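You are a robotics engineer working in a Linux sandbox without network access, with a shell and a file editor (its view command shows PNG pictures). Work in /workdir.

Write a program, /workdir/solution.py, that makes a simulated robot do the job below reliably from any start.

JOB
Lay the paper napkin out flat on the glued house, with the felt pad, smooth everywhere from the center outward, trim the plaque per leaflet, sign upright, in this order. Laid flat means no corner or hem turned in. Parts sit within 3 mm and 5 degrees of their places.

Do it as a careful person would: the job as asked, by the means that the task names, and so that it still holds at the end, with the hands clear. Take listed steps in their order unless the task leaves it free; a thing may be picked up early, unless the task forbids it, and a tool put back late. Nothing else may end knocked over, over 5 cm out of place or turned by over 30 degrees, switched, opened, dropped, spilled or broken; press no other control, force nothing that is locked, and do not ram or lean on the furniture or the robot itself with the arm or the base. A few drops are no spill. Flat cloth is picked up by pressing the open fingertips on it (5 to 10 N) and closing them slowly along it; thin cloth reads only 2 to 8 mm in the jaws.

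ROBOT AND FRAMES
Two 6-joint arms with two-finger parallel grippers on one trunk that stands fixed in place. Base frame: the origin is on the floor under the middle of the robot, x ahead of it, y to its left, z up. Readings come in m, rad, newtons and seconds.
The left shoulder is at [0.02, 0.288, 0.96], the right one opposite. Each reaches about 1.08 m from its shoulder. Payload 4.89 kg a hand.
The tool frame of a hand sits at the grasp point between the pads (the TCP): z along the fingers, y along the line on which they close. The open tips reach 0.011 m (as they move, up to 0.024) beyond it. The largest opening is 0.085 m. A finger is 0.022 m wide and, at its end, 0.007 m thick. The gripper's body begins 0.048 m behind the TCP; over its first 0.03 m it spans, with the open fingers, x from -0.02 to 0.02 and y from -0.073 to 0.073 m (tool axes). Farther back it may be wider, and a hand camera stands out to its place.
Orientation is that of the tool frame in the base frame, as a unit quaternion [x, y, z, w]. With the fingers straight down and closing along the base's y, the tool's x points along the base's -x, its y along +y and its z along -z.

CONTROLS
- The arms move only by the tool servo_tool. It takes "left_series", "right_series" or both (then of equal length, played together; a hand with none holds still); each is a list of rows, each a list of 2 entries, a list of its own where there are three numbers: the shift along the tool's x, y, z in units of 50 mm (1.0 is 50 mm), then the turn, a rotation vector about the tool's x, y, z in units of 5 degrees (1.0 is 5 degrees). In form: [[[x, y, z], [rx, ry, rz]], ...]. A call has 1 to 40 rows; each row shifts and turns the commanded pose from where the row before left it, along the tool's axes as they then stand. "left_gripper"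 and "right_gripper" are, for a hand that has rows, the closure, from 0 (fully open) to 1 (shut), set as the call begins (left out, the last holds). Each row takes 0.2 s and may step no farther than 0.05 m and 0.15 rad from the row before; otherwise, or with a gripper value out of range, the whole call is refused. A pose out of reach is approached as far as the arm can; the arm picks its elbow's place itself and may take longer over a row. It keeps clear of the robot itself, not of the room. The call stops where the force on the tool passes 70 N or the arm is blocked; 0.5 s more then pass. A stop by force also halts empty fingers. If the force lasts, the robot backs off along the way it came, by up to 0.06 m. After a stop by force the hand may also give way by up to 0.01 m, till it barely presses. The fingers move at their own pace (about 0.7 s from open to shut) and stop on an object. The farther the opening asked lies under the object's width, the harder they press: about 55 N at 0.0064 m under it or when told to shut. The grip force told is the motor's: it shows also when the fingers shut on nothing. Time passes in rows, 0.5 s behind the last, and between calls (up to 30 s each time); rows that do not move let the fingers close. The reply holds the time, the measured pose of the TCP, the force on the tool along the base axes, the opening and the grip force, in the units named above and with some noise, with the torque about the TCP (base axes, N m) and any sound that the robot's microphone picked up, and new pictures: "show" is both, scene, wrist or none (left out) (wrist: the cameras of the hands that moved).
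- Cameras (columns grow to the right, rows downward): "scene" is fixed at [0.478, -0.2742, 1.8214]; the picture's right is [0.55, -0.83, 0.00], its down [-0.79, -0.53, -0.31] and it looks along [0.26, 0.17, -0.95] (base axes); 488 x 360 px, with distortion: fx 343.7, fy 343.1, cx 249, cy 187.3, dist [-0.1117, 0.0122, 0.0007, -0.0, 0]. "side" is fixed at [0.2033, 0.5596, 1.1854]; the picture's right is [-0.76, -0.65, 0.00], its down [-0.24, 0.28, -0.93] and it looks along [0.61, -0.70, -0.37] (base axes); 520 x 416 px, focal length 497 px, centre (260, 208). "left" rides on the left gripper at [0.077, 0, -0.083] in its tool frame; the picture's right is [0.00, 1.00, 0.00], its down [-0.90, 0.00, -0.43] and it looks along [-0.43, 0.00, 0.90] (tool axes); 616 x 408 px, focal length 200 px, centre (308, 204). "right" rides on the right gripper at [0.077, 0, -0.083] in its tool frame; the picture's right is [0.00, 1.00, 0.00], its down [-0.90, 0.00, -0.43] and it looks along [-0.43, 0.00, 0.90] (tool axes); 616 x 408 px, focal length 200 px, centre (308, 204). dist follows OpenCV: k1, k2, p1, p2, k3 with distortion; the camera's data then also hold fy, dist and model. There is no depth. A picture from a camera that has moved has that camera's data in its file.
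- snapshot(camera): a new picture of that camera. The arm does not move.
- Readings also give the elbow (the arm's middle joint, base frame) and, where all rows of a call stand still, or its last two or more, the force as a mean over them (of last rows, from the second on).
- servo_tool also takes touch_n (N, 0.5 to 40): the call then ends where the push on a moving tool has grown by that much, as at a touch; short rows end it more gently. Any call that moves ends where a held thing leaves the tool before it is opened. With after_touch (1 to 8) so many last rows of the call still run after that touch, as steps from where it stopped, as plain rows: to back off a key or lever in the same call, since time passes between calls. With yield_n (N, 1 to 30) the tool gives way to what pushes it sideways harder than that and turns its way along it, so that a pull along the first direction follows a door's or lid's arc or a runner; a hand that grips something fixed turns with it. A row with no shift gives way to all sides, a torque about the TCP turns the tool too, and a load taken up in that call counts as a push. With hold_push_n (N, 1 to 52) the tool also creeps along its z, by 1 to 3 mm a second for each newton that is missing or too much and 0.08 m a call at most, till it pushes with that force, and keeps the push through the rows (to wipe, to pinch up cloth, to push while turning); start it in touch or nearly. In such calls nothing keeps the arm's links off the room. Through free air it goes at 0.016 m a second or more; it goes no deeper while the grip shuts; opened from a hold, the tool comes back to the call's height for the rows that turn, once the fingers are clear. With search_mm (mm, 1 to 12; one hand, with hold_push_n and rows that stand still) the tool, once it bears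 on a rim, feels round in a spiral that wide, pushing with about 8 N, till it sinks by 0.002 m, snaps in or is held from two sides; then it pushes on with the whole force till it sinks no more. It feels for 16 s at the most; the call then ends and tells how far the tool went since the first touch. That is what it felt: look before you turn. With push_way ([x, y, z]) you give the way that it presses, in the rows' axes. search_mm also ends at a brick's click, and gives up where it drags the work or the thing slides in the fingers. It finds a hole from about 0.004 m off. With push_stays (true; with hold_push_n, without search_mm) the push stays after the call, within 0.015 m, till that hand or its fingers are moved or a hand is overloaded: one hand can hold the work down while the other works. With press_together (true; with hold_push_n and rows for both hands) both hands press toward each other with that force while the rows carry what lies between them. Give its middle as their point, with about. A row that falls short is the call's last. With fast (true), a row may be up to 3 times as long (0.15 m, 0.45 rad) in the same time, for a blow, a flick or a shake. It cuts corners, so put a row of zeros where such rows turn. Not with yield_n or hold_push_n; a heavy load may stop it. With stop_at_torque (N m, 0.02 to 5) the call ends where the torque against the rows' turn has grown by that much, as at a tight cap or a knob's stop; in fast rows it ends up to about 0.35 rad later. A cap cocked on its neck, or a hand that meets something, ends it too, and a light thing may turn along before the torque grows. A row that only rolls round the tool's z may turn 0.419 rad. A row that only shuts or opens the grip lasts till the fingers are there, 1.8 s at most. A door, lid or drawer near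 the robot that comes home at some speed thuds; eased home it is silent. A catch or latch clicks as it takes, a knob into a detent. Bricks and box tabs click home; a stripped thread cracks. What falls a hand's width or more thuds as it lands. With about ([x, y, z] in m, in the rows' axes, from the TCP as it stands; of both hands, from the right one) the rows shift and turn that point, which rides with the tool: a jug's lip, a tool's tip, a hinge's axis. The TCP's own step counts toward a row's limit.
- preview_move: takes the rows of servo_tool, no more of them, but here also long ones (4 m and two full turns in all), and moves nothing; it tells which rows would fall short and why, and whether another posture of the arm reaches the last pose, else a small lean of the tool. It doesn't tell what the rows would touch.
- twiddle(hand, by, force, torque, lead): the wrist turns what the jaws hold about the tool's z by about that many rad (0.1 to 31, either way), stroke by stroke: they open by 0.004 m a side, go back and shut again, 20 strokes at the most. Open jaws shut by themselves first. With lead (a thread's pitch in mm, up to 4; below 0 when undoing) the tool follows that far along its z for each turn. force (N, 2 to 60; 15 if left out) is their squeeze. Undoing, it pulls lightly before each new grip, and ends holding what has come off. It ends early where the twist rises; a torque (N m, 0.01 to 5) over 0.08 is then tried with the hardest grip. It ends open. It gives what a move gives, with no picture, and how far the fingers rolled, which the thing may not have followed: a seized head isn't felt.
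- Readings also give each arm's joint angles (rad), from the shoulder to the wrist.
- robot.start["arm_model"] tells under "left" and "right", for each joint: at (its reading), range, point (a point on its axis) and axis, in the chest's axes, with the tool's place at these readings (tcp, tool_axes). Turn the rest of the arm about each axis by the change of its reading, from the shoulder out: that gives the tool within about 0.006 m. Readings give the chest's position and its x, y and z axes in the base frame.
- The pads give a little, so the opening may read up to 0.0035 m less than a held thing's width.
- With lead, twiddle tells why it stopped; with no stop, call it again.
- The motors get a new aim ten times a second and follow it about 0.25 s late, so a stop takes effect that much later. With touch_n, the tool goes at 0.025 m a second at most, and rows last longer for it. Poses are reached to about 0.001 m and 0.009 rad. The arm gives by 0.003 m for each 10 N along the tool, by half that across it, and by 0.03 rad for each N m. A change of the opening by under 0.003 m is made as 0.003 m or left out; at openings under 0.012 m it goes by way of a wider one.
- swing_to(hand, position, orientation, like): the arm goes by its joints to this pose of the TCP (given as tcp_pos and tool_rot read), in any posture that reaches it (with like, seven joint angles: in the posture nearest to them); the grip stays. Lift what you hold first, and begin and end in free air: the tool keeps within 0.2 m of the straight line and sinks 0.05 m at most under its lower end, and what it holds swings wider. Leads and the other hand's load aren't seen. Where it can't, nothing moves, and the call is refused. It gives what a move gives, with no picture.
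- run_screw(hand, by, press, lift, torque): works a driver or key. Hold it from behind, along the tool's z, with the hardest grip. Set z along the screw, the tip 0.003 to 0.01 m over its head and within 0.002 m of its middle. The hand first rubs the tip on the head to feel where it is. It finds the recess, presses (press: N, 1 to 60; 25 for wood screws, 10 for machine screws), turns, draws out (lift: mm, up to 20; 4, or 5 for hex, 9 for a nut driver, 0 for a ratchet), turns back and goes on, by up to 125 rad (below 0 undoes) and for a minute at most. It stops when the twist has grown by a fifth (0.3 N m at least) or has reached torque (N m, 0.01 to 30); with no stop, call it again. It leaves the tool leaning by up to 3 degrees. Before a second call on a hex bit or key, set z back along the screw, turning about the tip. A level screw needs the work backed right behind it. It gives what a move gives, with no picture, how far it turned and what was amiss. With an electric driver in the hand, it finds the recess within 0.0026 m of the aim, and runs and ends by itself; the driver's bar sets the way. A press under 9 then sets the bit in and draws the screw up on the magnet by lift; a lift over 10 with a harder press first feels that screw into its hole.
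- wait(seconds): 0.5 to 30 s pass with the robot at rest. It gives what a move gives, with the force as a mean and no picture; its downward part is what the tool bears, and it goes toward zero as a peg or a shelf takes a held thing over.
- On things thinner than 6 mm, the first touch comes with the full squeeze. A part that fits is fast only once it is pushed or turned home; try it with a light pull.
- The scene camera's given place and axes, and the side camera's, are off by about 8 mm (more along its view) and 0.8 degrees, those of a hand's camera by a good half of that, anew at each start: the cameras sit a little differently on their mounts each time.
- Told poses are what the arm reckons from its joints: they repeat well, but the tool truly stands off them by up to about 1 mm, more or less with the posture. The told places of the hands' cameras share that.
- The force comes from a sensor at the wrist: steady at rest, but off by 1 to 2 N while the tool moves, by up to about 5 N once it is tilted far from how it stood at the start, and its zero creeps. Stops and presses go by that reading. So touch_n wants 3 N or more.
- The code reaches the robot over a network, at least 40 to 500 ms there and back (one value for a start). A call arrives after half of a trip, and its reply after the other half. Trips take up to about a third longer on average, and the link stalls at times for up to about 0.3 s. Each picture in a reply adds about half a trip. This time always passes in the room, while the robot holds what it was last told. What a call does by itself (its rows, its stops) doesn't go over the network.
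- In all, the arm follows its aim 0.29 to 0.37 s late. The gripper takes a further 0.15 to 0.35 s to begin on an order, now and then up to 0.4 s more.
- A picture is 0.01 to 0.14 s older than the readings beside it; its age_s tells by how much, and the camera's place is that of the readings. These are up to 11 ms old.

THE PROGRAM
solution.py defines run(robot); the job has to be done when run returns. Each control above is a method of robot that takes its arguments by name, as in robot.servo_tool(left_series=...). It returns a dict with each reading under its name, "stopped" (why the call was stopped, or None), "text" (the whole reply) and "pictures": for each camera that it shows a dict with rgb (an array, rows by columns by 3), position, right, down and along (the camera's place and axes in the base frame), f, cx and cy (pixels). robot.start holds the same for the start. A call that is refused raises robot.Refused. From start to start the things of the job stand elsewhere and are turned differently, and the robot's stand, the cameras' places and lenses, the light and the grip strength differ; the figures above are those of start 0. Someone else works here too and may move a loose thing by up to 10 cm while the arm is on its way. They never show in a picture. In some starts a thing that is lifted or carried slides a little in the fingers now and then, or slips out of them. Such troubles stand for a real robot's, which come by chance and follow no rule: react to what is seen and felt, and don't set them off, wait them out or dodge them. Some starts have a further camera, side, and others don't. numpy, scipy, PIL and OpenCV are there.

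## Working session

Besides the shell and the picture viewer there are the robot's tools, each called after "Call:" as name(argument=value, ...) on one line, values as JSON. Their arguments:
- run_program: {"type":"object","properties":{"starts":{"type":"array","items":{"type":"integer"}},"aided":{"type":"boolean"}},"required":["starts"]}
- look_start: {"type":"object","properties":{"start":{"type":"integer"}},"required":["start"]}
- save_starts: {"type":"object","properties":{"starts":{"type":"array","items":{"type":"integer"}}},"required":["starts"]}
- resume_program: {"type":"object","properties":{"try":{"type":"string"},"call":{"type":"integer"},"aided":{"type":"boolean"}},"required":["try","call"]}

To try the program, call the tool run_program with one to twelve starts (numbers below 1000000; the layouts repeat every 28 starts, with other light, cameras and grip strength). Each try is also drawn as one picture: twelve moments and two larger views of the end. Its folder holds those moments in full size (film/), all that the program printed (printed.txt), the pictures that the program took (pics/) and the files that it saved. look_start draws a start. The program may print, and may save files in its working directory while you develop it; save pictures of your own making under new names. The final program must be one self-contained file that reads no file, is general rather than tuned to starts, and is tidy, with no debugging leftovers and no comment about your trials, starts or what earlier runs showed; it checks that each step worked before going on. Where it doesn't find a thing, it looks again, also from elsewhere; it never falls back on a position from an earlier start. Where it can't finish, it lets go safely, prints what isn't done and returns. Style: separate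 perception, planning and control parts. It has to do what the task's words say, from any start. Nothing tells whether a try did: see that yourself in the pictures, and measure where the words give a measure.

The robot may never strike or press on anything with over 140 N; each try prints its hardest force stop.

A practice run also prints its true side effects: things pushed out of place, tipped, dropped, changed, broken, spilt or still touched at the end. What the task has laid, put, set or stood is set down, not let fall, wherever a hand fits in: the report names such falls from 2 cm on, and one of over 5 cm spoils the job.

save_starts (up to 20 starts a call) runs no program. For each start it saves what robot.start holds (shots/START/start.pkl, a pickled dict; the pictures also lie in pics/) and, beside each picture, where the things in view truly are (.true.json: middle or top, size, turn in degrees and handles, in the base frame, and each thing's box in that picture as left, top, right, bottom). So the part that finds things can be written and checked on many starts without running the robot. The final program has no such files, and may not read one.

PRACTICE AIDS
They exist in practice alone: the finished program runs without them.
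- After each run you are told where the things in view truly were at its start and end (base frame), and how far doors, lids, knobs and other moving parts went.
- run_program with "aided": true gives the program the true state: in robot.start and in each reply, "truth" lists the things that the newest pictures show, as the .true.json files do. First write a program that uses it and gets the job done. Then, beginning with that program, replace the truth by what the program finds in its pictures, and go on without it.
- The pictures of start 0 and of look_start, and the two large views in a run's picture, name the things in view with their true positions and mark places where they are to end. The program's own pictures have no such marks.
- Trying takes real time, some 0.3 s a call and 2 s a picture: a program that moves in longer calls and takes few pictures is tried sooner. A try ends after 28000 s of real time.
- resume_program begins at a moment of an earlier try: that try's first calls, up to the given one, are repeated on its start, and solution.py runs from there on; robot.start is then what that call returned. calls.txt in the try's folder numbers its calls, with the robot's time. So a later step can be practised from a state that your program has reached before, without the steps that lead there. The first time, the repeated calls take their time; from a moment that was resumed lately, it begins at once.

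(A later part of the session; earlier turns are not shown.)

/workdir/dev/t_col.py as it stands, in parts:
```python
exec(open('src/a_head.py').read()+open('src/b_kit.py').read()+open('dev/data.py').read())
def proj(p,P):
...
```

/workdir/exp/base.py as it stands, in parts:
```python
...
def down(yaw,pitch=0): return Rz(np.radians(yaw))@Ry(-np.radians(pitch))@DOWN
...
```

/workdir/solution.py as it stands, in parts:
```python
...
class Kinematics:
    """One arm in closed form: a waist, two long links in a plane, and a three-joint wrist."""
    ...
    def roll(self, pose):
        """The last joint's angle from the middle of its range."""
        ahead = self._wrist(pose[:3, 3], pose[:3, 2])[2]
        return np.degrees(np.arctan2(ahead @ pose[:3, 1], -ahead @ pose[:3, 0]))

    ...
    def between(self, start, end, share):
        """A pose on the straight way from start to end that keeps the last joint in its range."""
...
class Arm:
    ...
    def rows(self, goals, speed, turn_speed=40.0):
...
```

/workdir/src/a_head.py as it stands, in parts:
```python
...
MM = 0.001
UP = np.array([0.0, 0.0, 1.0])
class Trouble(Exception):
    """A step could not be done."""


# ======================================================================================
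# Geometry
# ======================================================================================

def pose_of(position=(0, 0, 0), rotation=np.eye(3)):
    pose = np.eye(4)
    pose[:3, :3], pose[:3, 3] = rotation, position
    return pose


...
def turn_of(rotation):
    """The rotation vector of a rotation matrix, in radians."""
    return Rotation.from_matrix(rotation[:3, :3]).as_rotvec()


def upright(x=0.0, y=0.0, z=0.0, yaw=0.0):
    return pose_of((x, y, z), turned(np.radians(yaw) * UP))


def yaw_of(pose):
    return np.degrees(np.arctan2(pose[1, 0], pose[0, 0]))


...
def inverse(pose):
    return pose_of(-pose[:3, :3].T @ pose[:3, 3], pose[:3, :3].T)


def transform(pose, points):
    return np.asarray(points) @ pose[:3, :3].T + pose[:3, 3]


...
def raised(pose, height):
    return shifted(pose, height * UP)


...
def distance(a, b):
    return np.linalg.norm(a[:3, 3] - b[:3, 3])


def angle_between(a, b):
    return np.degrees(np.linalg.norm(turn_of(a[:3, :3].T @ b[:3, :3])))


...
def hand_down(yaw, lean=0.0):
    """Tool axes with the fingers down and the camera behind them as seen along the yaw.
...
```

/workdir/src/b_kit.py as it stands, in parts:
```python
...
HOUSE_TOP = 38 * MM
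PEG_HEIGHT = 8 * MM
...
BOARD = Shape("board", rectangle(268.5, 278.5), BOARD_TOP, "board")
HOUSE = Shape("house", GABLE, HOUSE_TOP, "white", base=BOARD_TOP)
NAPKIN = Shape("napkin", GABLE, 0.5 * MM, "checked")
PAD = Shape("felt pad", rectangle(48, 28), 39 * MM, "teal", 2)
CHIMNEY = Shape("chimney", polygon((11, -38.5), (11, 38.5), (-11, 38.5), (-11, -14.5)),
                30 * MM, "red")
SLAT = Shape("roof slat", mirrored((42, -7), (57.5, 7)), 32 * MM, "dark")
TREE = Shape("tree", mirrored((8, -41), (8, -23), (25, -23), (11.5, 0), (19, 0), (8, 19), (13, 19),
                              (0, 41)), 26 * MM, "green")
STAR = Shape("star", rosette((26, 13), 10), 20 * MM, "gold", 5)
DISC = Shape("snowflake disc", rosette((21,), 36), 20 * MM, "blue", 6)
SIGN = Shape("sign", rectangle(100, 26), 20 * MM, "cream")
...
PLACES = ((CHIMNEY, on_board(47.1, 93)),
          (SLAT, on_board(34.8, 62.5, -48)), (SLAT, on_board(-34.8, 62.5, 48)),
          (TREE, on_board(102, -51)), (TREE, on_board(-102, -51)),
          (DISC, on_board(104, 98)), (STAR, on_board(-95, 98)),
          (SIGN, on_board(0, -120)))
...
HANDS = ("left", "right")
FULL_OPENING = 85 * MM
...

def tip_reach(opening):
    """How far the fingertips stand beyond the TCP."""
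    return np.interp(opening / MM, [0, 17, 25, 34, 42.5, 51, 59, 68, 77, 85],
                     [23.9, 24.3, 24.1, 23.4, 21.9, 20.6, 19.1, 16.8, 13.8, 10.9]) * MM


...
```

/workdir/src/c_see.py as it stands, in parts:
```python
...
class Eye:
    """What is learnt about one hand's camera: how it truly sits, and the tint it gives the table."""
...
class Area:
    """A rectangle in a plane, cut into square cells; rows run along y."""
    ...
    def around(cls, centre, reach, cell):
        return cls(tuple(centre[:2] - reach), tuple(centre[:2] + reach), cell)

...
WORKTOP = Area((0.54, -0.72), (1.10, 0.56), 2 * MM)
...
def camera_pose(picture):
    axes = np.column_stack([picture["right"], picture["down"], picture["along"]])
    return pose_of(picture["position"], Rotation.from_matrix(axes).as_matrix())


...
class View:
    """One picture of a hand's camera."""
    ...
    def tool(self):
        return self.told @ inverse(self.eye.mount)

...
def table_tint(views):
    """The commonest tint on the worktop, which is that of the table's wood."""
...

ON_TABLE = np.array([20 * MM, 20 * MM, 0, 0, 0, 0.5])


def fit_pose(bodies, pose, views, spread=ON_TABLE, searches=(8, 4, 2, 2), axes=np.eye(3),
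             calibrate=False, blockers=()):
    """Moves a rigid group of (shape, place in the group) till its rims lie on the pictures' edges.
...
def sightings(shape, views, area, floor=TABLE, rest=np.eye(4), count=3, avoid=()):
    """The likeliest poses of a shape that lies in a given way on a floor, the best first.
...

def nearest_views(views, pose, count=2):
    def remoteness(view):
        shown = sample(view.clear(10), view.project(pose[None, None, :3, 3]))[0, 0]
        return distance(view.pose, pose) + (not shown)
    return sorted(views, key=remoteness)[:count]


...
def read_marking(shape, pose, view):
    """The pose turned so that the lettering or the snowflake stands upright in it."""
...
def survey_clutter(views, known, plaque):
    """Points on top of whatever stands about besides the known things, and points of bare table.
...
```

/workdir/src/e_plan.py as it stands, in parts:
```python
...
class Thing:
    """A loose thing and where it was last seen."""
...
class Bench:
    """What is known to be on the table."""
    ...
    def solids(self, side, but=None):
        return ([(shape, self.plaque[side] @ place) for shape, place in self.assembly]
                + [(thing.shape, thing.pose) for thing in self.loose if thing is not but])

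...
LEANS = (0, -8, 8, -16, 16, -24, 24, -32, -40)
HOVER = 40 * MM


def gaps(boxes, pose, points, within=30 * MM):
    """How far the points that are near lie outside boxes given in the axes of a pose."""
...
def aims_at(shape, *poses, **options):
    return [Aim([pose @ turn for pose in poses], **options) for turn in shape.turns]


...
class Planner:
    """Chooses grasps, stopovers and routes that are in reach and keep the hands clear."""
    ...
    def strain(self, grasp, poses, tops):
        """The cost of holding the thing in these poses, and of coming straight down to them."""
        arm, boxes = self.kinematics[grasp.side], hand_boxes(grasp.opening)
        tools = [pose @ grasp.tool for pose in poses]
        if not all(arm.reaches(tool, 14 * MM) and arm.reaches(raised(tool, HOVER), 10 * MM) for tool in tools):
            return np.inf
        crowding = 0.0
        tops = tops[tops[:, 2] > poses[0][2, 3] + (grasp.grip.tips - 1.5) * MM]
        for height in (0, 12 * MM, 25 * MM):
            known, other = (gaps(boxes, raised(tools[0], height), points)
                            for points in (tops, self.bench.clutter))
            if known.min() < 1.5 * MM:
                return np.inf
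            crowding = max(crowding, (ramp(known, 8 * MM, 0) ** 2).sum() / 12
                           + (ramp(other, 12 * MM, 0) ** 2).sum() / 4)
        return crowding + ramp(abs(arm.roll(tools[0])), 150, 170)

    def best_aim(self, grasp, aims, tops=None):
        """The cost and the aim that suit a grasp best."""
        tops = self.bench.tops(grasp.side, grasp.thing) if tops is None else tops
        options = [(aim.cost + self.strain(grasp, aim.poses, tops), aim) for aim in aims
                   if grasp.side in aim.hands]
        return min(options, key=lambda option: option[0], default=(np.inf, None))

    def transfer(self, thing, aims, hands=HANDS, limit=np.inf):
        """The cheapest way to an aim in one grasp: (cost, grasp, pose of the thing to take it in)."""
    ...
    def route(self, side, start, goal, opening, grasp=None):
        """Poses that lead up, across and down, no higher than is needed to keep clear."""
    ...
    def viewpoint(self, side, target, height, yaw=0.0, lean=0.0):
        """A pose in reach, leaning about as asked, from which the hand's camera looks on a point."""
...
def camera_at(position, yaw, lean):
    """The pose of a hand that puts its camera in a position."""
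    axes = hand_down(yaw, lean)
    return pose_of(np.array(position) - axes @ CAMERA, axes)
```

```bash
cd /workdir && python3 - <<'E'
s=open('src/a_head.py').read()
s=s.replace('''    """A step could not be done."""
''','''    """A step could not be done."""


class Dropped(Trouble):
    """A thing has left the hand that held it."""
''')
open('src/a_head.py','w').write(s)
s=open('src/e_plan.py').read()
s=s.replace('''        crowding = 0.0
''','''        if np.linalg.norm(tools[0][:2, 3] - PARKED[other_hand(grasp.side)][:2, 3]) < 0.22:
            return np.inf
        crowding = 0.0
''')
s=s.replace("HOVER = 40 * MM\n","HOVER = 40 * MM\nPARKED = {\"left\": pose_of((0.48, 0.50, 1.10), hand_down(0)),\n          \"right\": pose_of((0.48, -0.44, 1.10), hand_down(0))}\n")
open('src/e_plan.py','w').write(s)
s=open('src/b_kit.py').read()
s=s.replace('''def tip_reach''','''def other_hand(side):
    return HANDS[side == "left"]


def tip_reach''')
open('src/b_kit.py','w').write(s)
s=open('src/c_see.py').read()
s=s.replace('''def nearest_views(''','''def find_things(views, plaque):
    """The likeliest pose of each loose thing that shows in the views, as (shape, pose)."""
    found = []
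    for shape in (NAPKIN, PAD, CHIMNEY, STAR, DISC, SLAT, TREE, SIGN):
        count = max(sum(shape is part for part, _ in PLACES), 1)
        fits = sightings(shape, views, WORKTOP, count=count + 2, avoid=[(BOARD, plaque), *found])
        found += [(shape, fit.pose) for fit in fits[:count]]
    return found


def fit_held(shape, guess, view):
    """The pose of a thing in the fingers. It is taken to sit level unless it has plainly slid."""
    body, searches = [(shape, np.eye(4))], (12, 6, 3, 2, 2)
    level = fit_pose(body, guess, [view], LEVEL, searches, guess[:3, :3])
    slid = fit_pose(body, guess, [view], SLID, (20, 12, *searches), view.tool[:3, :3])
    note("held", shape.name, "%.2f %.2f" % (level.support, slid.support), brief(inverse(guess) @ level.pose), brief(inverse(guess) @ slid.pose))
    return slid if slid.support > level.support + 0.08 else level


def nearest_views(''')
s=s.replace("ON_TABLE = np.array([20 * MM, 20 * MM, 0, 0, 0, 0.5])\n","""# How far a thing may well be from where it is thought to be: three shifts, three turns in radians.
ON_TABLE = np.array([20 * MM, 20 * MM, 0, 0, 0, 0.5])
LEVEL = np.array([3 * MM, 3 * MM, 0.2 * MM, 0.002, 0.002, 0.05])
SLID = np.array([6 * MM, 1 * MM, 6 * MM, 0.01, 0.2, 0.04])
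KNOWN = np.array([1 * MM, 1 * MM, 0, 0, 0, 0.002])
""")
open('src/c_see.py','w').write(s)
E
cat > src/f_arm.py <<'E'
# ======================================================================================
# Control
# ======================================================================================

ROW_TIME = 0.2
STILL = [[0, 0, 0], [0, 0, 0]]


class Link:
    """The robot and its newest readings."""

    def __init__(self, robot):
        self.robot = robot
        self.readings = dict(robot.start)

    def servo(self, **arguments):
        reply = self.robot.servo_tool(**arguments)
        self.readings.update(reply)
        return reply["stopped"] or ""


class Arm:
    """Moves one hand and takes pictures with its camera."""

    def __init__(self, link, side):
        start = link.robot.start
        self.link, self.side = link, side
        self.kinematics = Kinematics(start["arm_model"][side], np.array(start["chest position"]))
        self.eye = Eye(inverse(self.pose) @ camera_pose(start["pictures"][side]))
        self.grasp = None

    def reading(self, name):
        return self.link.readings[f"{self.side}_{name}"]

    @property
    def pose(self):
        rotation = Rotation.from_quat(self.reading("tool_rot")).as_matrix()
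        return pose_of(self.reading("tcp_pos"), rotation)

    @property
    def opening(self):
        return self.reading("width")

    @property
    def holds(self):
        """Whether the fingers press on something as wide as what they took."""
        wide = abs(self.opening - self.grasp.grip.width * MM) < 6 * MM
        return wide and self.reading("finger_force") > 0.3

    def look(self):
        picture = self.link.robot.snapshot(camera=self.side)["pictures"][self.side]
        return View(picture, self.eye, self.opening)

    def rows_to(self, goal, speed):
        start = self.pose
        for count in itertools.count(int(distance(start, goal) / speed / ROW_TIME) + 1):
            poses = [self.kinematics.between(start, goal, k / count) for k in range(1, count + 1)]
            steps = [inverse(a) @ b for a, b in zip([start, *poses], poses)]
            if max(np.linalg.norm(turn_of(step)) for step in steps) < min(0.14, 0.06 + 0.6 * speed):
                return [[list(step[:3, 3] / 0.05), list(np.degrees(turn_of(step)) / 5)] for step in steps]

    def play(self, rows, opening=None, **options):
        """Runs the rows and tells whether they ended at a touch."""
        if opening is not None:
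            options[self.side + "_gripper"] = float(np.clip(1 - opening / FULL_OPENING, 0, 1))
        for first in range(0, len(rows), 40):
            stopped = self.link.servo(**{self.side + "_series": rows[first:first + 40]}, **options)
            if self.grasp and not self.holds:
                raise Dropped(f"the {self.grasp.thing.shape.name} slipped from the {self.side} hand")
            if "left the tool" in stopped:
                return False
            if stopped and not {"touch_n", "search_mm"} & set(options):
                raise Trouble(f"the {self.side} arm was stopped: {stopped}")
            if stopped:
                return True
        return False

    def move(self, goal, speed=0.2, opening=None, within=3 * MM):
        """Goes straight to a pose, and corrects what is left of the way if that is too much."""
        for attempt in range(3):
            there = distance(self.pose, goal) < within and angle_between(self.pose, goal) < 500 * within
            if there and (attempt or opening is None):
                return
            self.play(self.rows_to(goal, speed) + [STILL], opening)
        if distance(self.pose, goal) > 10 * MM:
            raise Trouble(f"the {self.side} arm doesn't get where it is sent")

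    def rise(self, height, speed=0.08):
        self.move(raised(self.pose, height), speed)

    def set_opening(self, opening):
        self.play([STILL] * 5, opening)

    def feel_to(self, goal, force, speed=0.01):
        """Goes slowly toward a pose and tells whether something was touched on the way."""
        return self.play(self.rows_to(goal, speed), touch_n=force)

    def press(self, force, seconds, **options):
        """Presses straight down."""
        self.press_along(force, [STILL] * round(seconds / ROW_TIME), **options)

    def press_along(self, force, rows, **options):
        self.play(rows, hold_push_n=force, push_way=list(-self.pose[2, :3]), **options)


E
cat > src/g_work.py <<'E'
SWEEP = (("left", 0.62, 0.42, 8), ("right", 0.62, -0.12, 8), ("right", 0.76, -0.30, -8),
         ("right", 0.62, -0.48, 8), ("left", 0.76, 0.24, -8), ("left", 0.62, 0.06, 8))
ROUND_VIEWS = ((0.26, 0, 10), (0.20, -90, -5), (0.17, 0, 0), (0.20, 75, 15), (0.24, 170, -15))
FOUND = 0.4


class Hands:
    """Finds things on the table, takes them and puts them down."""

    def __init__(self, robot):
        link = Link(robot)
        self.arms = {side: Arm(link, side) for side in HANDS}
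        self.bench = None
        self.planner = Planner(None, {side: arm.kinematics for side, arm in self.arms.items()})

    # ---- Getting about

    def travel(self, arm, goal, opening=None, speed=0.2):
        widest = max(arm.opening, opening or 0)
        for pose in self.planner.route(arm.side, arm.pose, goal, widest, arm.grasp):
            upward = np.linalg.norm((pose - arm.pose)[:2, 3]) < 3 * MM
            arm.move(pose, min(speed, 0.1) if upward else speed, None if upward else opening)
        if opening and abs(arm.opening - opening) > 3 * MM:
            arm.set_opening(opening)

    def park(self, side):
        if distance(self.arms[side].pose, PARKED[side]) > 0.02:
            self.travel(self.arms[side], PARKED[side])

    def alone(self, side):
        """The arm of a side, with the other one out of its way."""
        self.park(other_hand(side))
        return self.arms[side]

    # ---- Looking

    def sweep(self):
        """Views of the whole table from high above it."""
        views = []
        for side, x, y, lean in SWEEP:
            self.arms[side].move(camera_at((x, y, 1.13), 0, lean), opening=FULL_OPENING)
            views.append(self.arms[side].look())
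        return views

    def survey(self):
        """Finds the plaque, learns from it how the cameras sit, and then finds everything else."""
        views = self.sweep()
        own = {side: [view for view in views if view.eye is arm.eye] for side, arm in self.arms.items()}
        for side, arm in self.arms.items():
            arm.eye.wood = table_tint(own[side])
        houses = sightings(HOUSE, views, WORKTOP, count=2)
        if not houses:
            raise Trouble("the plaque was not found")
        plaque = {side: self.calibrate(side, houses[0].pose, own[side]) for side in HANDS}
        found = find_things(views, plaque["left"])
        clutter = survey_clutter(views, [(BOARD, plaque["left"]), (HOUSE, plaque["left"]), *found],
                                 plaque["left"])
        self.bench = self.planner.bench = Bench(plaque, [Thing(*item) for item in found], *clutter)

    def calibrate(self, side, plaque, far_views):
        """Looks at the plaque from all round; its pose as this hand measures it."""
        arm, views = self.arms[side], []
        for height, yaw, lean in ROUND_VIEWS:
            yaw *= -1 if side == "left" else 1
            pose = self.planner.viewpoint(side, plaque[:3, 3] + HOUSE_TOP * UP, height, yaw, lean)
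            if pose is not None:
                arm.move(pose)
                views.append(arm.look())
        house, board = (HOUSE, np.eye(4)), (BOARD, np.eye(4))
        fit = fit_pose([house], plaque, views, searches=(16, 8, 4, 2), calibrate=True)
        fit = fit_pose([house, board], fit.pose, views + far_views, searches=(4, 2, 2), calibrate=True)
        note("calib", side, "%.2f" % fit.support, truth_error(HOUSE, fit.pose))
        if fit.support < FOUND:
            raise Trouble("the plaque could not be measured")
        if side == "left":
            arm.move(PARKED[side])
        return fit.pose

    def look_on(self, point, height, side=None):
        """A view from above a point, by the hand that is nearest to it unless one is asked for."""
        side = side or HANDS[int(point[1] < 0.04)]
        for side in (side, other_hand(side)):
            pose = self.planner.viewpoint(side, point, height)
            if pose is not None:
                self.travel(self.alone(side), pose, FULL_OPENING)
                return self.arms[side].look()
        raise Trouble("a spot is out of sight")

    def locate(self, thing, side=None):
        """Measures from near by where a thing lies. If it isn't there, it is looked for."""
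        for _ in range(4):
            expected = thing.pose
            view = self.look_on(expected[:3, 3], 0.20, side)
            area = Area.around(expected[:3, 3], 0.16, 2 * MM)
            fits = sightings(thing.shape, [view], area, count=2, avoid=self.bench.solids("left", thing))
            note("locate", thing.shape.name, [("%.2f" % fit.support, truth_error(thing.shape, fit.pose)) for fit in fits])
            if fits and fits[0].support > FOUND:
                thing.pose = read_marking(thing.shape, fits[0].pose, view)
                if distance(thing.pose, expected) < 40 * MM:
                    return
            else:
                self.search(thing)
                side = None
        raise Trouble(f"the {thing.shape.name} was not found")

    def search(self, thing):
        """Looks all over the table for a thing that isn't where it was thought to be."""
        for side in HANDS:
            self.park(side)
        avoid = self.bench.solids("left", thing)
        fits = sightings(thing.shape, self.sweep(), WORKTOP, avoid=avoid)
        fits = [fit for fit in fits if distance(fit.pose, thing.pose) > 20 * MM]
        if fits:
            thing.pose = fits[0].pose

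    def still_there(self, arm, thing):
        """Whether the hand's camera shows the thing where it was. If so, it is measured anew."""
        view = arm.look()
        fit = fit_pose([(thing.shape, np.eye(4))], thing.pose, [view], searches=(10, 5, 2, 2))
        note("there", thing.shape.name, "%.2f" % fit.support, brief(inverse(thing.pose) @ fit.pose), truth_error(thing.shape, fit.pose))
        if fit.support < FOUND or distance(fit.pose, thing.pose) > 6 * MM:
            return False
        thing.pose = fit.pose
        return True

    # ---- Taking and putting down

    def fetch(self, thing, aims):
        """Takes a thing in a grasp that suits one of the aims, by way of a stopover if need be."""
        for _ in range(6):
            grasp = self.planner.transfer(thing, aims)[1]
            self.locate(thing, grasp and grasp.side)
            cost, grasp, pose = self.planner.transfer(thing, aims)
            stopovers = self.planner.stopovers(thing, aims) if cost > 3.5 else []
            detour = self.planner.transfer(thing, stopovers, limit=cost - 2.5)
            if detour[1]:
                _, grasp, pose = detour
            if not grasp:
                raise Trouble(f"there is no way to take the {thing.shape.name}")
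            note("fetch", thing.shape.name, grasp.side, grasp.grip, "lean %.0f cost %.1f" % (np.degrees(np.arcsin(-grasp.tool[2, 0])), cost), "via" if detour[1] else "")
            thing.pose = pose
            if self.take(grasp):
                if not detour[1]:
                    return self.arms[grasp.side]
                self.set_down(self.arms[grasp.side], stopovers)
        raise Trouble(f"the {thing.shape.name} could not be taken")

    def take(self, grasp):
        """Takes a thing and lifts it a little. False if it has moved or wasn't caught."""
        arm, thing = self.alone(grasp.side), grasp.thing
        above = thing.shape.height - grasp.grip.tips * MM + 12 * MM
        self.travel(arm, raised(thing.pose @ grasp.tool, above), grasp.opening, 0.15)
        if self.still_there(arm, thing):
            arm.move(raised(thing.pose @ grasp.tool, above - 6 * MM), 0.03, within=0.8 * MM)
            if not arm.feel_to(thing.pose @ grasp.tool, 6, 0.025) and self.still_there(arm, thing):
                arm.move(thing.pose @ grasp.tool, 0.02, within=0.6 * MM)
                if self.grip(arm, grasp):
                    arm.rise(15 * MM, 0.05)
                    self.check_hold(arm)
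                    return True
        self.let_go(arm, grasp)
        return False

    def grip(self, arm, grasp):
        grasp.tool = inverse(grasp.thing.pose) @ arm.pose
        arm.set_opening(0)
        arm.grasp = grasp
        note("grip", arm.opening, arm.reading("finger_force"))
        return arm.holds

    def check_hold(self, arm):
        """Measures how the thing sits in the fingers."""
        view, grasp = arm.look(), arm.grasp
        fit = fit_held(grasp.thing.shape, view.tool @ inverse(grasp.tool), view)
        note("  true", truth_error(grasp.thing.shape, fit.pose))
        if fit.support > FOUND:
            grasp.tool = inverse(fit.pose) @ view.tool
        return view

    def let_go(self, arm, grasp):
        arm.grasp = None
        arm.set_opening(grasp.opening)
        arm.rise(HOVER)

    def set_down(self, arm, aims):
        """Sets the thing in hand on the table, at the aim that suits its grasp best."""
        grasp = arm.grasp
        cost, aim = self.planner.best_aim(grasp, aims)
        if cost == np.inf:
            raise Trouble(f"there is nowhere to put the {grasp.thing.shape.name}")
        self.travel(arm, raised(aim.poses[0] @ grasp.tool, 15 * MM), speed=0.12)
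        self.check_hold(arm)
        arm.move(raised(aim.poses[0] @ grasp.tool, 6 * MM), 0.04)
        arm.feel_to(raised(aim.poses[0] @ grasp.tool, -6 * MM), 4)
        grasp.thing.pose = aim.poses[0]
        self.let_go(arm, grasp)


E
cat > src/i_trim.py <<'E'
class Trimmer:
    """Pushes the trimmings onto their pegs."""

    def __init__(self, hands):
        self.hands, self.bench, self.planner = hands, hands.bench, hands.planner

    def aims(self, shape, place, side="left"):
        return aims_at(shape, self.bench.plaque[side] @ place)

    def fit(self, shape, place):
        aims = self.aims(shape, place)
        things = [thing for thing in self.bench.loose if thing.shape is shape]
        thing = min(things, key=lambda thing: self.planner.transfer(thing, aims)[0])
        arm = self.hands.fetch(thing, aims)
        grasp = arm.grasp
        for _ in range(3):
            if self.insert(arm, place):
                break
        self.hands.let_go(arm, grasp)
        self.bench.loose.remove(thing)
        self.bench.fitted.append((shape, place))
        view = arm.look()
        fit = fit_pose([(shape, np.eye(4))], self.bench.plaque[arm.side] @ place, [view])
        note("FITTED", shape.name, "%.2f" % fit.support, brief(inverse(self.bench.plaque[arm.side] @ place) @ fit.pose), truth_place(shape, place))

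    def seat(self, arm, place):
        """The pose of the hand when the part in it is home."""
        cost, aim = self.planner.best_aim(arm.grasp, self.aims(arm.grasp.thing.shape, place, arm.side))
        return aim.poses[0] @ arm.grasp.tool

    def insert(self, arm, place):
        grasp = arm.grasp
        self.hands.travel(arm, raised(self.seat(arm, place), HOVER), speed=0.12)
        view = self.hands.check_hold(arm)
        held = [(grasp.thing.shape, view.tool @ inverse(grasp.tool))]
        bodies = [body for body in self.bench.assembly if body[0] is not HOUSE]
        fit = fit_pose(bodies, self.bench.plaque[arm.side], [view], KNOWN, (5, 2, 2), blockers=held)
        note("plaque %.2f" % fit.support, fit.length, brief(inverse(self.bench.plaque[arm.side]) @ fit.pose), truth_error(HOUSE, fit.pose))
        self.bench.plaque[arm.side] = fit.pose
        seat = self.seat(arm, place)
        arm.move(raised(seat, PEG_HEIGHT + 4 * MM), 0.04, within=0.4 * MM)
        note("over", feel(arm, seat))
        arm.feel_to(raised(seat, -2 * MM), 4)
        note("touch", feel(arm, seat))
        arm.press(12, 1.6)
        note("press", feel(arm, seat))
        if arm.pose[2, 3] > seat[2, 3] + 4 * MM:
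            arm.press(12, 1, search_mm=4)
            note("search", feel(arm, seat), arm.link.readings["text"][-300:])
        if arm.pose[2, 3] > seat[2, 3] + 4 * MM:
            return False
        arm.press(25, 1.6)
        note("home", feel(arm, seat))
        arm.press(3, 1.0)
        return True


E
cat > dev/debug.py <<'E'
import pickle
np.set_printoptions(precision=1,suppress=True,linewidth=200)
TRUTH={}; LOG=[]; CLOCK=[0]; NOTES=open('notes.txt','w')
NAMES={'chimney':CHIMNEY,'roof slat':SLAT,'flat tree':TREE,'star':STAR,'snowflake disc':DISC,'noel sign':SIGN,'felt pad':PAD,'plaque':HOUSE,'paper napkin':NAPKIN}
def note(*a): print('%4.0f p%d'%(CLOCK[0],len(LOG)),*a,file=NOTES,flush=True)
def brief(d): return '(%.1f %.1f %.1f | %.1f %.1f %.1f)'%(*d[:3,3]*1e3,*np.degrees(turn_of(d)))
def truth_pose(t):
    sh=NAMES[t['name']]
    if sh is NAPKIN:
        C=np.array(t['own_corners']); d=C[1]+C[2]-C[0]-C[3]; yaw=np.degrees(np.arctan2(d[1],d[0]))
        return upright(*C[:,:2].mean(0),C[:,2].min(),yaw)@upright(0,0.030)
    off=(sh.outline.max(0)+sh.outline.min(0))/2 if sh is not HOUSE else np.zeros(2)
    return upright(*t['centre'][:2],t['foot_top_z'][0],t['yaw'])@upright(*-off)
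def truth_error(shape,pose):
    T=[t for t in TRUTH.get('now',[]) if NAMES.get(t['name']) is shape]
    if not T: return ''
    t=min(T,key=lambda t:distance(truth_pose(t),pose)); d=inverse(truth_pose(t))@pose; per=360/shape.symmetry
    return '[%.1f %.1f %.1f yaw%.1f tilt%s]'%(*(pose-truth_pose(t))[:3,3]*1e3,(yaw_of(d)+per/2)%per-per/2,t.get('tilt'))
def truth_place(shape,place):
    return truth_error(shape,truth_pose(TRUTH['plaque'])@place) if 'plaque' in TRUTH else ''
def napkin_truth():
    T=[t for t in TRUTH.get('now',[]) if t['name']=='paper napkin']
    if not T or 'plaque' not in TRUTH: return ''
    t=T[0]; P=truth_pose(TRUTH['plaque']); Q=transform(inverse(P),t['own_corners'])*1e3; d=inverse(P)@truth_pose(t)
    return 'nap d%s rot%.0f L%s z%s top%.0f open%s'%(d[:2,3]*1e3,yaw_of(d),np.round(np.linalg.norm(Q-np.roll(Q,-1,0),axis=1)-108).astype(int),np.round(Q[:,2]-38).astype(int),t['top_z']*1e3-778,t['lies_open'])
def feel(arm,seat):
    r=arm.link.readings; snd=[l for l in r['text'].split('\n') if 'sound' in l or 'click' in l or 'heard' in l]
    return '%s rot%.1f F%s %s'%((arm.pose-seat)[:3,3]*1e3,angle_between(arm.pose,seat),np.array(arm.reading('ft_force')),snd or '')
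class Spy:
    def __init__(s,r): s.r=r; s.start=r.start; s.Refused=r.Refused; s.see(r.start)
    def see(s,r):
        if r.get('truth'):
            TRUTH['now']=r['truth']
            for t in r['truth']:
                if t['name']=='plaque': TRUTH['plaque']=t
        CLOCK[0]=r.get('clock',CLOCK[0]); return r
    def snapshot(s,**k): return s.see(s.r.snapshot(**k))
    def servo_tool(s,**k):
        r=s.see(s.r.servo_tool(**k))
        if r['stopped'] and 'as much as' not in r['stopped']: note('STOP',r['stopped'])
        if 'thud' in r['text']: note('THUD')
        return r
_look=Arm.look
def look(self):
    v=_look(self); LOG.append(dict(side=self.side,rgb=cv2.imencode('.png',v.rgb.astype(np.uint8))[1],told=v.told,f=v.focal,c=v.centre,opening=v.opening,truth=TRUTH.get('now'),eye=self.eye.__dict__,
        held=self.grasp and (self.grasp.thing.shape.name,self.grasp.tool.copy()))); return v
Arm.look=look
_run=run
def run(robot):
    try: _run(Spy(robot))
    finally: pickle.dump(LOG,open('log.pkl','wb'))
E
cat > dev/run_parts.py <<'E'
def run(robot):
    hands=Hands(robot); hands.survey()
    note([(t.shape.name[:4],(t.pose[:2,3]*100).round().tolist()) for t in hands.bench.loose])
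    tr=Trimmer(hands)
    for shape,place in PLACES: tr.fit(shape,place)
    for side in HANDS: hands.park(side)
E
cat src/[a-y]_*.py dev/run_parts.py dev/debug.py > solution.py && python3 -c "import ast;ast.parse(open('solution.py').read())"; python3 -m pyflakes solution.py 2>&1 | head
```

```text
python3.13: No module named pyflakes
```

Call:
run_program(starts=[3], aided=true)

```text
start 3: the program ran to its end; ended at 531 s after 258 calls; force stops 0; side effects: none; picture: runs/048_start3/film.png
truly, at the start (base frame, m): paper napkin middle [0.732, 0.222, 0.741], its own corners [[0.664, 0.276, 0.74], [0.664, 0.168, 0.74], [0.772, 0.168, 0.74], [0.773, 0.276, 0.741]], 100% lying open; glued house top [0.765, 0.014, 0.778], turned -89.0 degrees; felt pad middle [0.902, 0.368, 0.759], turned 14.0 degrees; plaque middle [0.777, 0.014, 0.759], turned -89.0 degrees; roof slat middle [0.832, -0.328, 0.756], turned 160.0 degrees; roof slat middle [0.716, -0.399, 0.756], turned -58.0 degrees; chimney middle [0.67, -0.194, 0.755], turned 4.0 degrees; flat tree middle [0.771, -0.221, 0.753], turned -179.0 degrees; flat tree middle [0.929, -0.195, 0.753], turned -35.0 degrees; star middle [0.84, -0.427, 0.75], turned 75.0 degrees; snowflake disc middle [0.64, 0.355, 0.75], turned 94.0 degrees; noel sign middle [0.682, -0.489, 0.75], turned 178.0 degrees; gold tree middle [0.677, 0.407, 0.772], turned 180.0 degrees
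truly, at the end (base frame, m): paper napkin middle [0.732, 0.222, 0.741], its own corners [[0.664, 0.276, 0.74], [0.664, 0.168, 0.74], [0.772, 0.168, 0.74], [0.773, 0.276, 0.741]], 100% lying open; glued house top [0.763, 0.008, 0.778], turned -90.0 degrees; felt pad middle [0.902, 0.368, 0.759], turned 14.0 degrees; plaque middle [0.775, 0.008, 0.759], turned -90.0 degrees; roof slat middle [0.837, 0.043, 0.774], turned -42.0 degrees; roof slat middle [0.837, -0.026, 0.774], turned -139.0 degrees; chimney middle [0.868, -0.038, 0.773], turned -90.0 degrees; flat tree middle [0.724, -0.094, 0.771], turned -91.0 degrees; flat tree middle [0.723, 0.11, 0.771], turned -89.0 degrees; star middle [0.872, 0.102, 0.768], turned -161.0 degrees; snowflake disc middle [0.874, -0.095, 0.768], turned -31.0 degrees; noel sign middle [0.654, 0.007, 0.768], turned -90.0 degrees; tiny house middle [0.677, 0.475, 0.773], turned -84.0 degrees; gold tree middle [0.677, 0.407, 0.772], turned 180.0 degrees; favor base middle [0.675, 0.58, 0.753], turned -90.0 degrees
```

```bash
cd /workdir && cat $(ls -d runs/* | tail -1)/notes.txt | cut -c1-220
```

```text
  38 p11 calib left 0.73 [0.9 0.4 0.0 yaw0.4 tilt0]
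  65 p16 calib right 0.63 [1.1 -1.6 0.0 yaw0.3 tilt0]
  65 p16 [('napk', [75.0, 22.0]), ('felt', [90.0, 37.0]), ('chim', [67.0, -20.0]), ('star', [84.0, -43.0]), ('snow', [64.0, 36.0]), ('roof', [72.0, -40.0]), ('roof', [83.0, -33.0]), ('tree', [77.0, -22.0]), ('tree', [93.
  82 p17 locate chimney [('0.92', '[1.1 -0.3 0.0 yaw-0.6 tilt0]')]
  82 p17 fetch chimney left Grip(x=0, y=10.5, yaw=90, width=22, tips=8, cost=0.0) lean 8 cost 0.7 
  87 p18 there chimney 0.96 (-0.3 0.5 0.0 | 0.0 0.0 0.0) [0.8 0.2 0.0 yaw-0.6 tilt0]
  91 p19 there chimney 0.90 (0.0 -0.1 0.0 | 0.0 0.0 0.0) [0.8 0.1 0.0 yaw-0.5 tilt0]
  99 p19 grip 0.022 38.5
 100 p20 held chimney 0.95 0.97 (-0.1 0.9 -0.1 | -0.0 -0.0 0.2) (0.0 1.4 -0.6 | -0.4 -0.2 0.0)
 100 p20   true [0.3 0.3 -0.1 yaw0.6 tilt0]
 106 p21 held chimney 0.81 0.83 (-0.1 -0.1 -0.0 | 0.0 -0.0 0.1) (0.1 0.6 -0.2 | 1.7 -0.4 0.0)
 106 p21   true [1.6 0.4 0.6 yaw0.6 tilt1]
 106 p21 plaque 0.64 200 (0.3 -0.0 0.0 | 0.0 0.0 0.1) [0.9 0.1 0.0 yaw0.4 tilt0]
 111 p21 over [ 0.1 -0.1 11.6] rot0.4 F[0.1 0.6 0.5] 
 113 p21 touch [0.2 0.  6.7] rot0.3 F[0.7 1.2 1.9] 
 116 p21 press [ 0.2 -0.8  0. ] rot0.3 F[-0.6  1.4  1.8] 
 119 p21 home [ 0.1 -0.8 -0.1] rot0.6 F[-4.6  3.1 24. ] 
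 125 p22 FITTED chimney 0.95 (0.8 -0.2 0.0 | 0.0 0.0 -0.4) [-0.2 0.5 0.0 yaw0.0 tilt0]
 134 p23 locate roof slat [('0.89', '[1.4 -1.8 0.0 yaw-0.3 tilt0]'), ('0.24', '[111.9 -143.3 0.0 yaw58.4 tilt0]')]
 134 p23 fetch roof slat right Grip(x=35, y=0, yaw=0, width=14, tips=22.5, cost=1.1666666666666667) lean -0 cost 1.2 
 139 p24 there roof slat 0.94 (0.1 0.2 0.0 | 0.0 0.0 -0.1) [1.6 -1.7 0.0 yaw-0.3 tilt0]
 144 p25 there roof slat 0.93 (-0.1 -0.0 0.0 | 0.0 0.0 0.0) [1.5 -1.7 0.0 yaw-0.3 tilt0]
 152 p25 grip 0.0141 38.7
 153 p26 held roof slat 0.85 0.88 (-2.6 2.5 -0.0 | -0.0 -0.0 -0.3) (-2.6 2.3 -0.1 | -0.2 -1.2 -0.1)
 153 p26   true [0.9 -1.5 0.2 yaw-0.5 tilt0]
 162 p27 held roof slat 0.63 0.66 (0.1 0.1 -0.0 | 0.0 -0.0 -0.0) (-0.7 -0.0 -0.9 | -0.1 -0.3 0.0)
 162 p27   true [1.1 -1.8 0.4 yaw0.1 tilt1]
 162 p27 plaque 0.26 241 (0.7 0.1 0.0 | 0.0 0.0 -0.1) [1.3 -2.3 0.0 yaw0.2 tilt0]
 168 p27 over [ 0.3 -1.1 12.1] rot0.3 F[ 0.8 -0.4 -0.1] 
 169 p27 touch [ 0.6 -0.9  8. ] rot0.3 F[ 0.9  0.  -0.1] 
 172 p27 press [ 0.7 -0.3  0.2] rot0.2 F[ 0.4  1.3 10.3] 
 174 p27 home [ 0.6 -0.2  0.1] rot0.4 F[-5.1 -1.3 25.4] 
 181 p28 FITTED roof slat 0.45 (4.9 -1.6 0.0 | 0.0 0.0 -1.6) [0.1 0.3 0.0 yaw0.0 tilt0]
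 184 p29 locate roof slat [('0.61', '[0.8 -2.1 0.0 yaw-0.1 tilt0]'), ('0.04', '[-47.6 87.8 0.0 yaw104.8 tilt0]')]
 184 p29 fetch roof slat right Grip(x=0, y=0, yaw=0, width=14, tips=22.5, cost=0.0) lean -8 cost 0.4 
 187 p30 there roof slat 0.74 (-0.3 -0.1 0.0 | 0.0 0.0 -0.3) [1.0 -2.1 0.0 yaw-0.3 tilt0]
 191 p31 there roof slat 0.80 (-0.0 0.1 0.0 | 0.0 0.0 0.1) [1.0 -2.3 0.0 yaw-0.2 tilt0]
 194 p31 grip 0.0141 39.1
 196 p32 held roof slat 0.84 0.85 (0.4 1.7 -0.0 | -0.0 -0.0 -1.3) (0.3 1.0 -1.8 | -0.5 -0.3 -0.3)
 196 p32   true [1.1 -3.0 -0.4 yaw-1.5 tilt2]
 206 p33 held roof slat 0.70 0.73 (-0.2 0.1 -0.0 | -0.0 -0.0 0.3) (-0.4 -0.3 -1.3 | -0.4 -0.0 0.8)
 206 p33   true [1.5 -1.2 0.3 yaw-1.3 tilt2]
 206 p33 plaque 0.47 477 (0.3 -0.3 0.0 | 0.0 0.0 -0.0) [1.0 -1.6 0.0 yaw0.2 tilt0]
 211 p33 over [-0.2  1.8 16. ] rot0.5 F[-5.4  8.7 22.5] 
 213 p33 touch [ 0.7  1.4 16.6] rot0.5 F[-0.2  1.2  3.6] 
 215 p33 press [ 0.8  1.7 16.5] rot0.5 F[-0.9 -0.1 12.6] 
 232 p33 search [ 1.2 -2.8 10. ] rot2.9 F[3.5 6.  6.7]   1.665, -2.0]
right_elbow: [0.418, -0.2549, 1.118]
right joints allow a turn about the tool's z of: [5.061, -1.047]
the right tool went since the first touch: [0.0003, -0.0045, -0.0063]
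chest position: [-0.0003, 0.0, 0.96]
chest axes: [[1.0, 0.0, 0.0001], [0.0, 1.0, -0.0001], [-0.0001, 0.0001, 1.0]]
 238 p34 held roof slat 0.74 0.96 (1.7 0.2 -0.0 | 0.0 -0.0 1.2) (4.0 -0.1 1.7 | 0.4 -9.8 1.3)
 238 p34   true [3.2 -2.8 8.1 yaw0.1 tilt10]
 238 p34 plaque 0.45 492 (3.0 -1.4 0.0 | 0.0 0.0 -0.4) [0.6 -1.7 0.0 yaw-0.2 tilt0]
 244 p34 over [-0.3  0.2 11.9] rot0.1 F[0.2 2.7 0.1] 
 246 p34 touch [-0.3  0.   6.6] rot0.2 F[ 1.2  0.6 -0.2] 
 248 p34 press [ 0.  -0.2  6.3] rot0.3 F[-0.1 -0.8 12.1] 
 254 p34 STOP stopped in row 5 (right hand): it sank and bears again, or is held from two sides; the commanded pose is now the measured one
 254 p34 search [-2.   2.3 -1.9] rot1.8 F[0.2 0.2 2. ]  ht tool went since the first touch: [-0.0021, 0.0025, -0.0083]
chest position: [-0.0003, -0.0001, 0.96]
chest axes: [[1.0, 0.0, 0.0001], [0.0, 1.0, 0.0], [-0.0001, 0.0, 1.0]]
stopped in row 5 (right hand): it sank and bears again, or is held from two sides; the commanded pose is now the measured one
 257 p34 home [-1.9  2.3 -2. ] rot1.9 F[-4.5 -2.4 24.1] 
 263 p35 FITTED roof slat 0.66 (0.1 -3.5 0.0 | 0.0 0.0 -0.5) [0.5 -0.2 0.0 yaw0.0 tilt0]
 269 p36 locate tree [('0.78', '[0.7 -1.8 0.0 yaw-0.9 tilt0]'), ('0.13', '[-2.2 -11.3 0.0 yaw7.6 tilt0]')]
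 269 p36 fetch tree right Grip(x=0, y=4, yaw=90, width=38, tips=4, cost=0.0) lean -0 cost 0.6 
 273 p37 there tree 0.76 (0.2 -0.1 0.0 | 0.0 0.0 0.4) [0.5 -1.7 0.0 yaw-0.5 tilt0]
 278 p38 there tree 0.70 (0.2 0.1 0.0 | 0.0 0.0 0.1) [0.3 -1.8 0.0 yaw-0.3 tilt0]
 281 p38 grip 0.038 38.7
 282 p39 held tree 0.77 0.77 (1.4 -0.8 -0.1 | 0.0 0.0 0.4) (1.4 -0.2 -0.9 | 0.4 0.2 0.5)
 282 p39   true [1.4 -2.0 0.3 yaw0.0 tilt0]
 288 p40 held tree 0.82 0.85 (0.0 -0.1 -0.1 | 0.0 -0.0 -0.2) (0.2 0.4 -0.8 | 0.3 -0.4 -0.2)
 288 p40   true [0.7 -2.1 0.2 yaw0.3 tilt0]
 288 p40 plaque 0.25 235 (1.5 -1.1 0.0 | 0.0 0.0 -0.3) [0.5 -2.1 0.0 yaw0.5 tilt0]
 294 p40 over [ 0.1 -0.2 11.8] rot0.3 F[0.2 0.5 0.1] 
 296 p40 touch [ 0.  -0.2 -0.3] rot0.3 F[0.6 0.6 0.4] 
 299 p40 press [ 0.3  0.  -0.4] rot0.2 F[-2.9  0.1 11.4] 
 301 p40 home [ 0.9  0.1 -4.1] rot0.2 F[-4.4  0.4 23.4] 
 308 p41 FITTED tree 0.78 (-0.0 -0.6 0.0 | 0.0 0.0 -0.2) [0.0 1.0 0.0 yaw0.0 tilt0]
 311 p42 locate tree [('0.61', '[0.4 -1.6 0.0 yaw-0.0 tilt0]'), ('0.16', '[-19.6 -19.3 0.0 yaw148.2 tilt0]')]
 311 p42 fetch tree right Grip(x=0, y=4, yaw=90, width=38, tips=4, cost=0.0) lean -0 cost 0.0 
 315 p43 there tree 0.60 (0.1 0.3 0.0 | 0.0 0.0 -0.3) [0.7 -1.4 0.0 yaw-0.3 tilt0]
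 319 p44 there tree 0.53 (0.1 -0.5 0.0 | 0.0 0.0 -0.0) [0.5 -1.8 0.0 yaw-0.3 tilt0]
 325 p44 grip 0.038 38.3
 326 p45 held tree 0.52 0.53 (2.3 2.0 -0.1 | -0.0 -0.0 -1.1) (2.3 2.8 -1.1 | 0.3 0.1 -1.1)
 326 p45   true [1.3 -1.8 -0.4 yaw-0.5 tilt0]
 335 p46 held tree 0.85 0.88 (0.0 0.0 -0.1 | -0.0 -0.0 0.0) (0.1 0.5 -0.7 | 0.2 -0.3 -0.0)
 335 p46   true [1.0 -2.2 -0.4 yaw-0.3 tilt0]
 335 p46 plaque 0.43 288 (-0.2 -0.1 0.0 | 0.0 0.0 -0.2) [0.4 -1.9 0.0 yaw0.3 tilt0]
 340 p46 over [-0.2  0.5 12. ] rot0.4 F[ 0.8  0.  -0.3] 
 343 p46 touch [ 1.  -0.3 -0.3] rot0.4 F[1.1 0.5 0.3] 
 346 p46 press [ 0.9 -0.3 -0.4] rot0.5 F[-0.3  0.2 13.1] 
 348 p46 home [ 1.2 -0.3 -3.7] rot0.6 F[-1.  -2.9 24.1] 
 355 p47 FITTED tree 0.82 (0.2 0.4 0.0 | 0.0 0.0 0.1) [1.0 1.0 0.0 yaw-1.0 tilt0]
 364 p48 locate snowflake disc [('0.93', '[0.8 -0.0 0.0 yaw24.3 tilt0]')]
 364 p48 fetch snowflake disc left Grip(x=0, y=0, yaw=20, width=42, tips=4, cost=0.0) lean -16 cost 1.0 
 370 p49 there snowflake disc 0.97 (0.2 -0.1 0.0 | 0.0 0.0 2.8) [0.6 -0.1 0.0 yaw2.8 tilt0]
 374 p50 there snowflake disc 0.97 (-0.1 0.2 0.0 | 0.0 0.0 0.0) [0.9 -0.2 0.0 yaw2.8 tilt0]
 380 p50 grip 0.0416 39.3
 382 p51 held snowflake disc 1.00 1.00 (1.3 0.8 -0.1 | 0.0 -0.0 -0.2) (2.5 1.1 -2.5 | 0.2 -0.7 -0.1)
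 382 p51   true [1.1 0.6 0.4 yaw2.6 tilt0]
 394 p52 held snowflake disc 0.92 0.93 (0.1 0.1 -0.1 | 0.0 -0.0 -0.3) (1.2 0.4 -1.9 | 0.7 -2.4 -0.3)
 394 p52   true [0.7 0.4 -0.0 yaw2.3 tilt0]
 394 p52 plaque 0.11 313 (4.0 -1.5 0.0 | 0.0 0.0 -0.2) [1.5 1.1 0.0 yaw1.2 tilt0]
 400 p52 over [-0.   0.3 11.8] rot0.1 F[0.  0.8 0.4] 
 402 p52 touch [-0.   0.5  8. ] rot0.1 F[0.5 1.1 0.7] 
 404 p52 press [0.1 0.4 8. ] rot0.3 F[-2.3  2.6 12.5] 
 410 p52 STOP stopped in row 5 (left hand): it sank and bears again, or is held from two sides; the commanded pose is now the measured one
 410 p52 search [-4.5 -2.2 -0.1] rot1.0 F[ 0.6 -0.4  0.6]  left tool went since the first touch: [-0.0045, -0.0026, -0.008]
chest position: [-0.0001, -0.0, 0.9601]
chest axes: [[1.0, 0.0, 0.0001], [0.0, 1.0, 0.0], [-0.0001, 0.0, 1.0]]
stopped in row 5 (left hand): it sank and bears again, or is held from two sides; the commanded pose is now the measured one
 413 p52 home [-4.4 -2.2 -0.3] rot1.3 F[-5.8  3.  23.8] 
 419 p53 FITTED snowflake disc 0.93 (2.5 -2.1 0.0 | 0.0 0.0 1.3) [-1.0 -0.0 0.0 yaw1.0 tilt0]
 430 p54 locate star [('0.59', '[1.9 -2.0 0.0 yaw-0.4 tilt0]')]
 430 p54 fetch star right Grip(x=0, y=4, yaw=90, width=49.5, tips=4, cost=0.0) lean 16 cost 1.7 
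 434 p55 there star 0.85 (-0.9 0.2 0.0 | 0.0 0.0 0.9) [1.1 -1.9 0.0 yaw0.5 tilt0]
 438 p56 there star 0.71 (0.1 0.4 0.0 | 0.0 0.0 -0.4) [1.1 -1.5 0.0 yaw0.1 tilt0]
 443 p56 grip 0.0492 38.3
 444 p57 held star 0.61 0.66 (-2.0 0.6 -0.0 | -0.0 0.0 -0.2) (-2.0 0.3 -0.7 | 2.1 -0.1 -0.3)
 444 p57   true [0.6 -1.8 0.0 yaw-0.0 tilt0]
 454 p58 held star 0.78 0.79 (-0.1 0.0 -0.0 | 0.0 -0.0 -0.2) (-0.1 -1.2 -1.0 | 0.1 -0.0 -0.2)
 454 p58   true [1.3 -2.2 -0.3 yaw0.2 tilt0]
 454 p58 plaque 0.50 638 (0.2 0.8 0.0 | 0.0 0.0 0.0) [1.1 -2.1 0.0 yaw0.4 tilt0]
 460 p58 over [ 1.   0.3 12.7] rot0.4 F[ 1.4  1.5 -1.4] 
 462 p58 touch [0.9 0.3 4.5] rot0.3 F[2.4 1.3 0. ] 
 464 p58 press [0.6 0.5 0.1] rot0.6 F[ 1.5  0.3 11.2] 
 467 p58 home [ 0.8  1.  -3.7] rot0.7 F[-2.5 -0.9 25.9] 
 474 p59 FITTED star 0.86 (0.1 -0.2 0.0 | 0.0 0.0 0.5) [0.8 -0.3 0.0 yaw-1.0 tilt0]
 479 p60 locate sign [('0.96', '[0.7 -2.0 0.0 yaw-179.6 tilt0]'), ('0.45', '[-91.2 44.6 0.0 yaw-88.1 tilt0]')]
 479 p60 fetch sign right Grip(x=0, y=0, yaw=0, width=26, tips=4, cost=0.0) lean -0 cost 0.8 
 482 p61 there sign 0.90 (0.0 -0.2 0.0 | 0.0 0.0 0.1) [0.7 -1.8 0.0 yaw0.5 tilt0]
 489 p62 there sign 0.79 (-0.1 0.1 0.0 | 0.0 0.0 -0.0) [0.7 -1.9 0.0 yaw0.5 tilt0]
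 496 p62 grip 0.026 39.0
 498 p63 held sign 0.97 0.97 (-0.3 1.7 -0.1 | -0.0 -0.0 0.6) (-0.6 1.6 -0.6 | -0.1 0.1 0.8)
 498 p63   true [0.9 -1.7 -0.1 yaw0.1 tilt0]
 508 p64 held sign 0.60 0.61 (-0.0 0.1 -0.0 | 0.0 -0.0 -0.1) (0.9 -0.3 1.7 | 0.1 -2.1 -0.4)
 508 p64   true [0.6 -1.1 -0.4 yaw0.4 tilt0]
 508 p64 plaque 0.41 582 (-0.6 -0.5 0.0 | 0.0 0.0 -0.3) [0.6 -1.5 0.0 yaw0.0 tilt0]
 513 p64 over [ 0.3 -0.1 11.2] rot0.2 F[-0.3  0.5 -0.2] 
 515 p64 touch [0.5 0.7 7.2] rot0.2 F[0.3 0.2 0.7] 
 517 p64 press [ 0.8  0.8 -0.1] rot0.3 F[-2.5  0.1 12.1] 
 520 p64 home [ 0.9  0.8 -0.1] rot0.3 F[-4.6 -1.9 25.8] 
 526 p65 FITTED sign 0.75 (-1.9 -0.4 0.0 | 0.0 0.0 0.0) [1.0 1.0 0.0 yaw0.0 tilt0]
```

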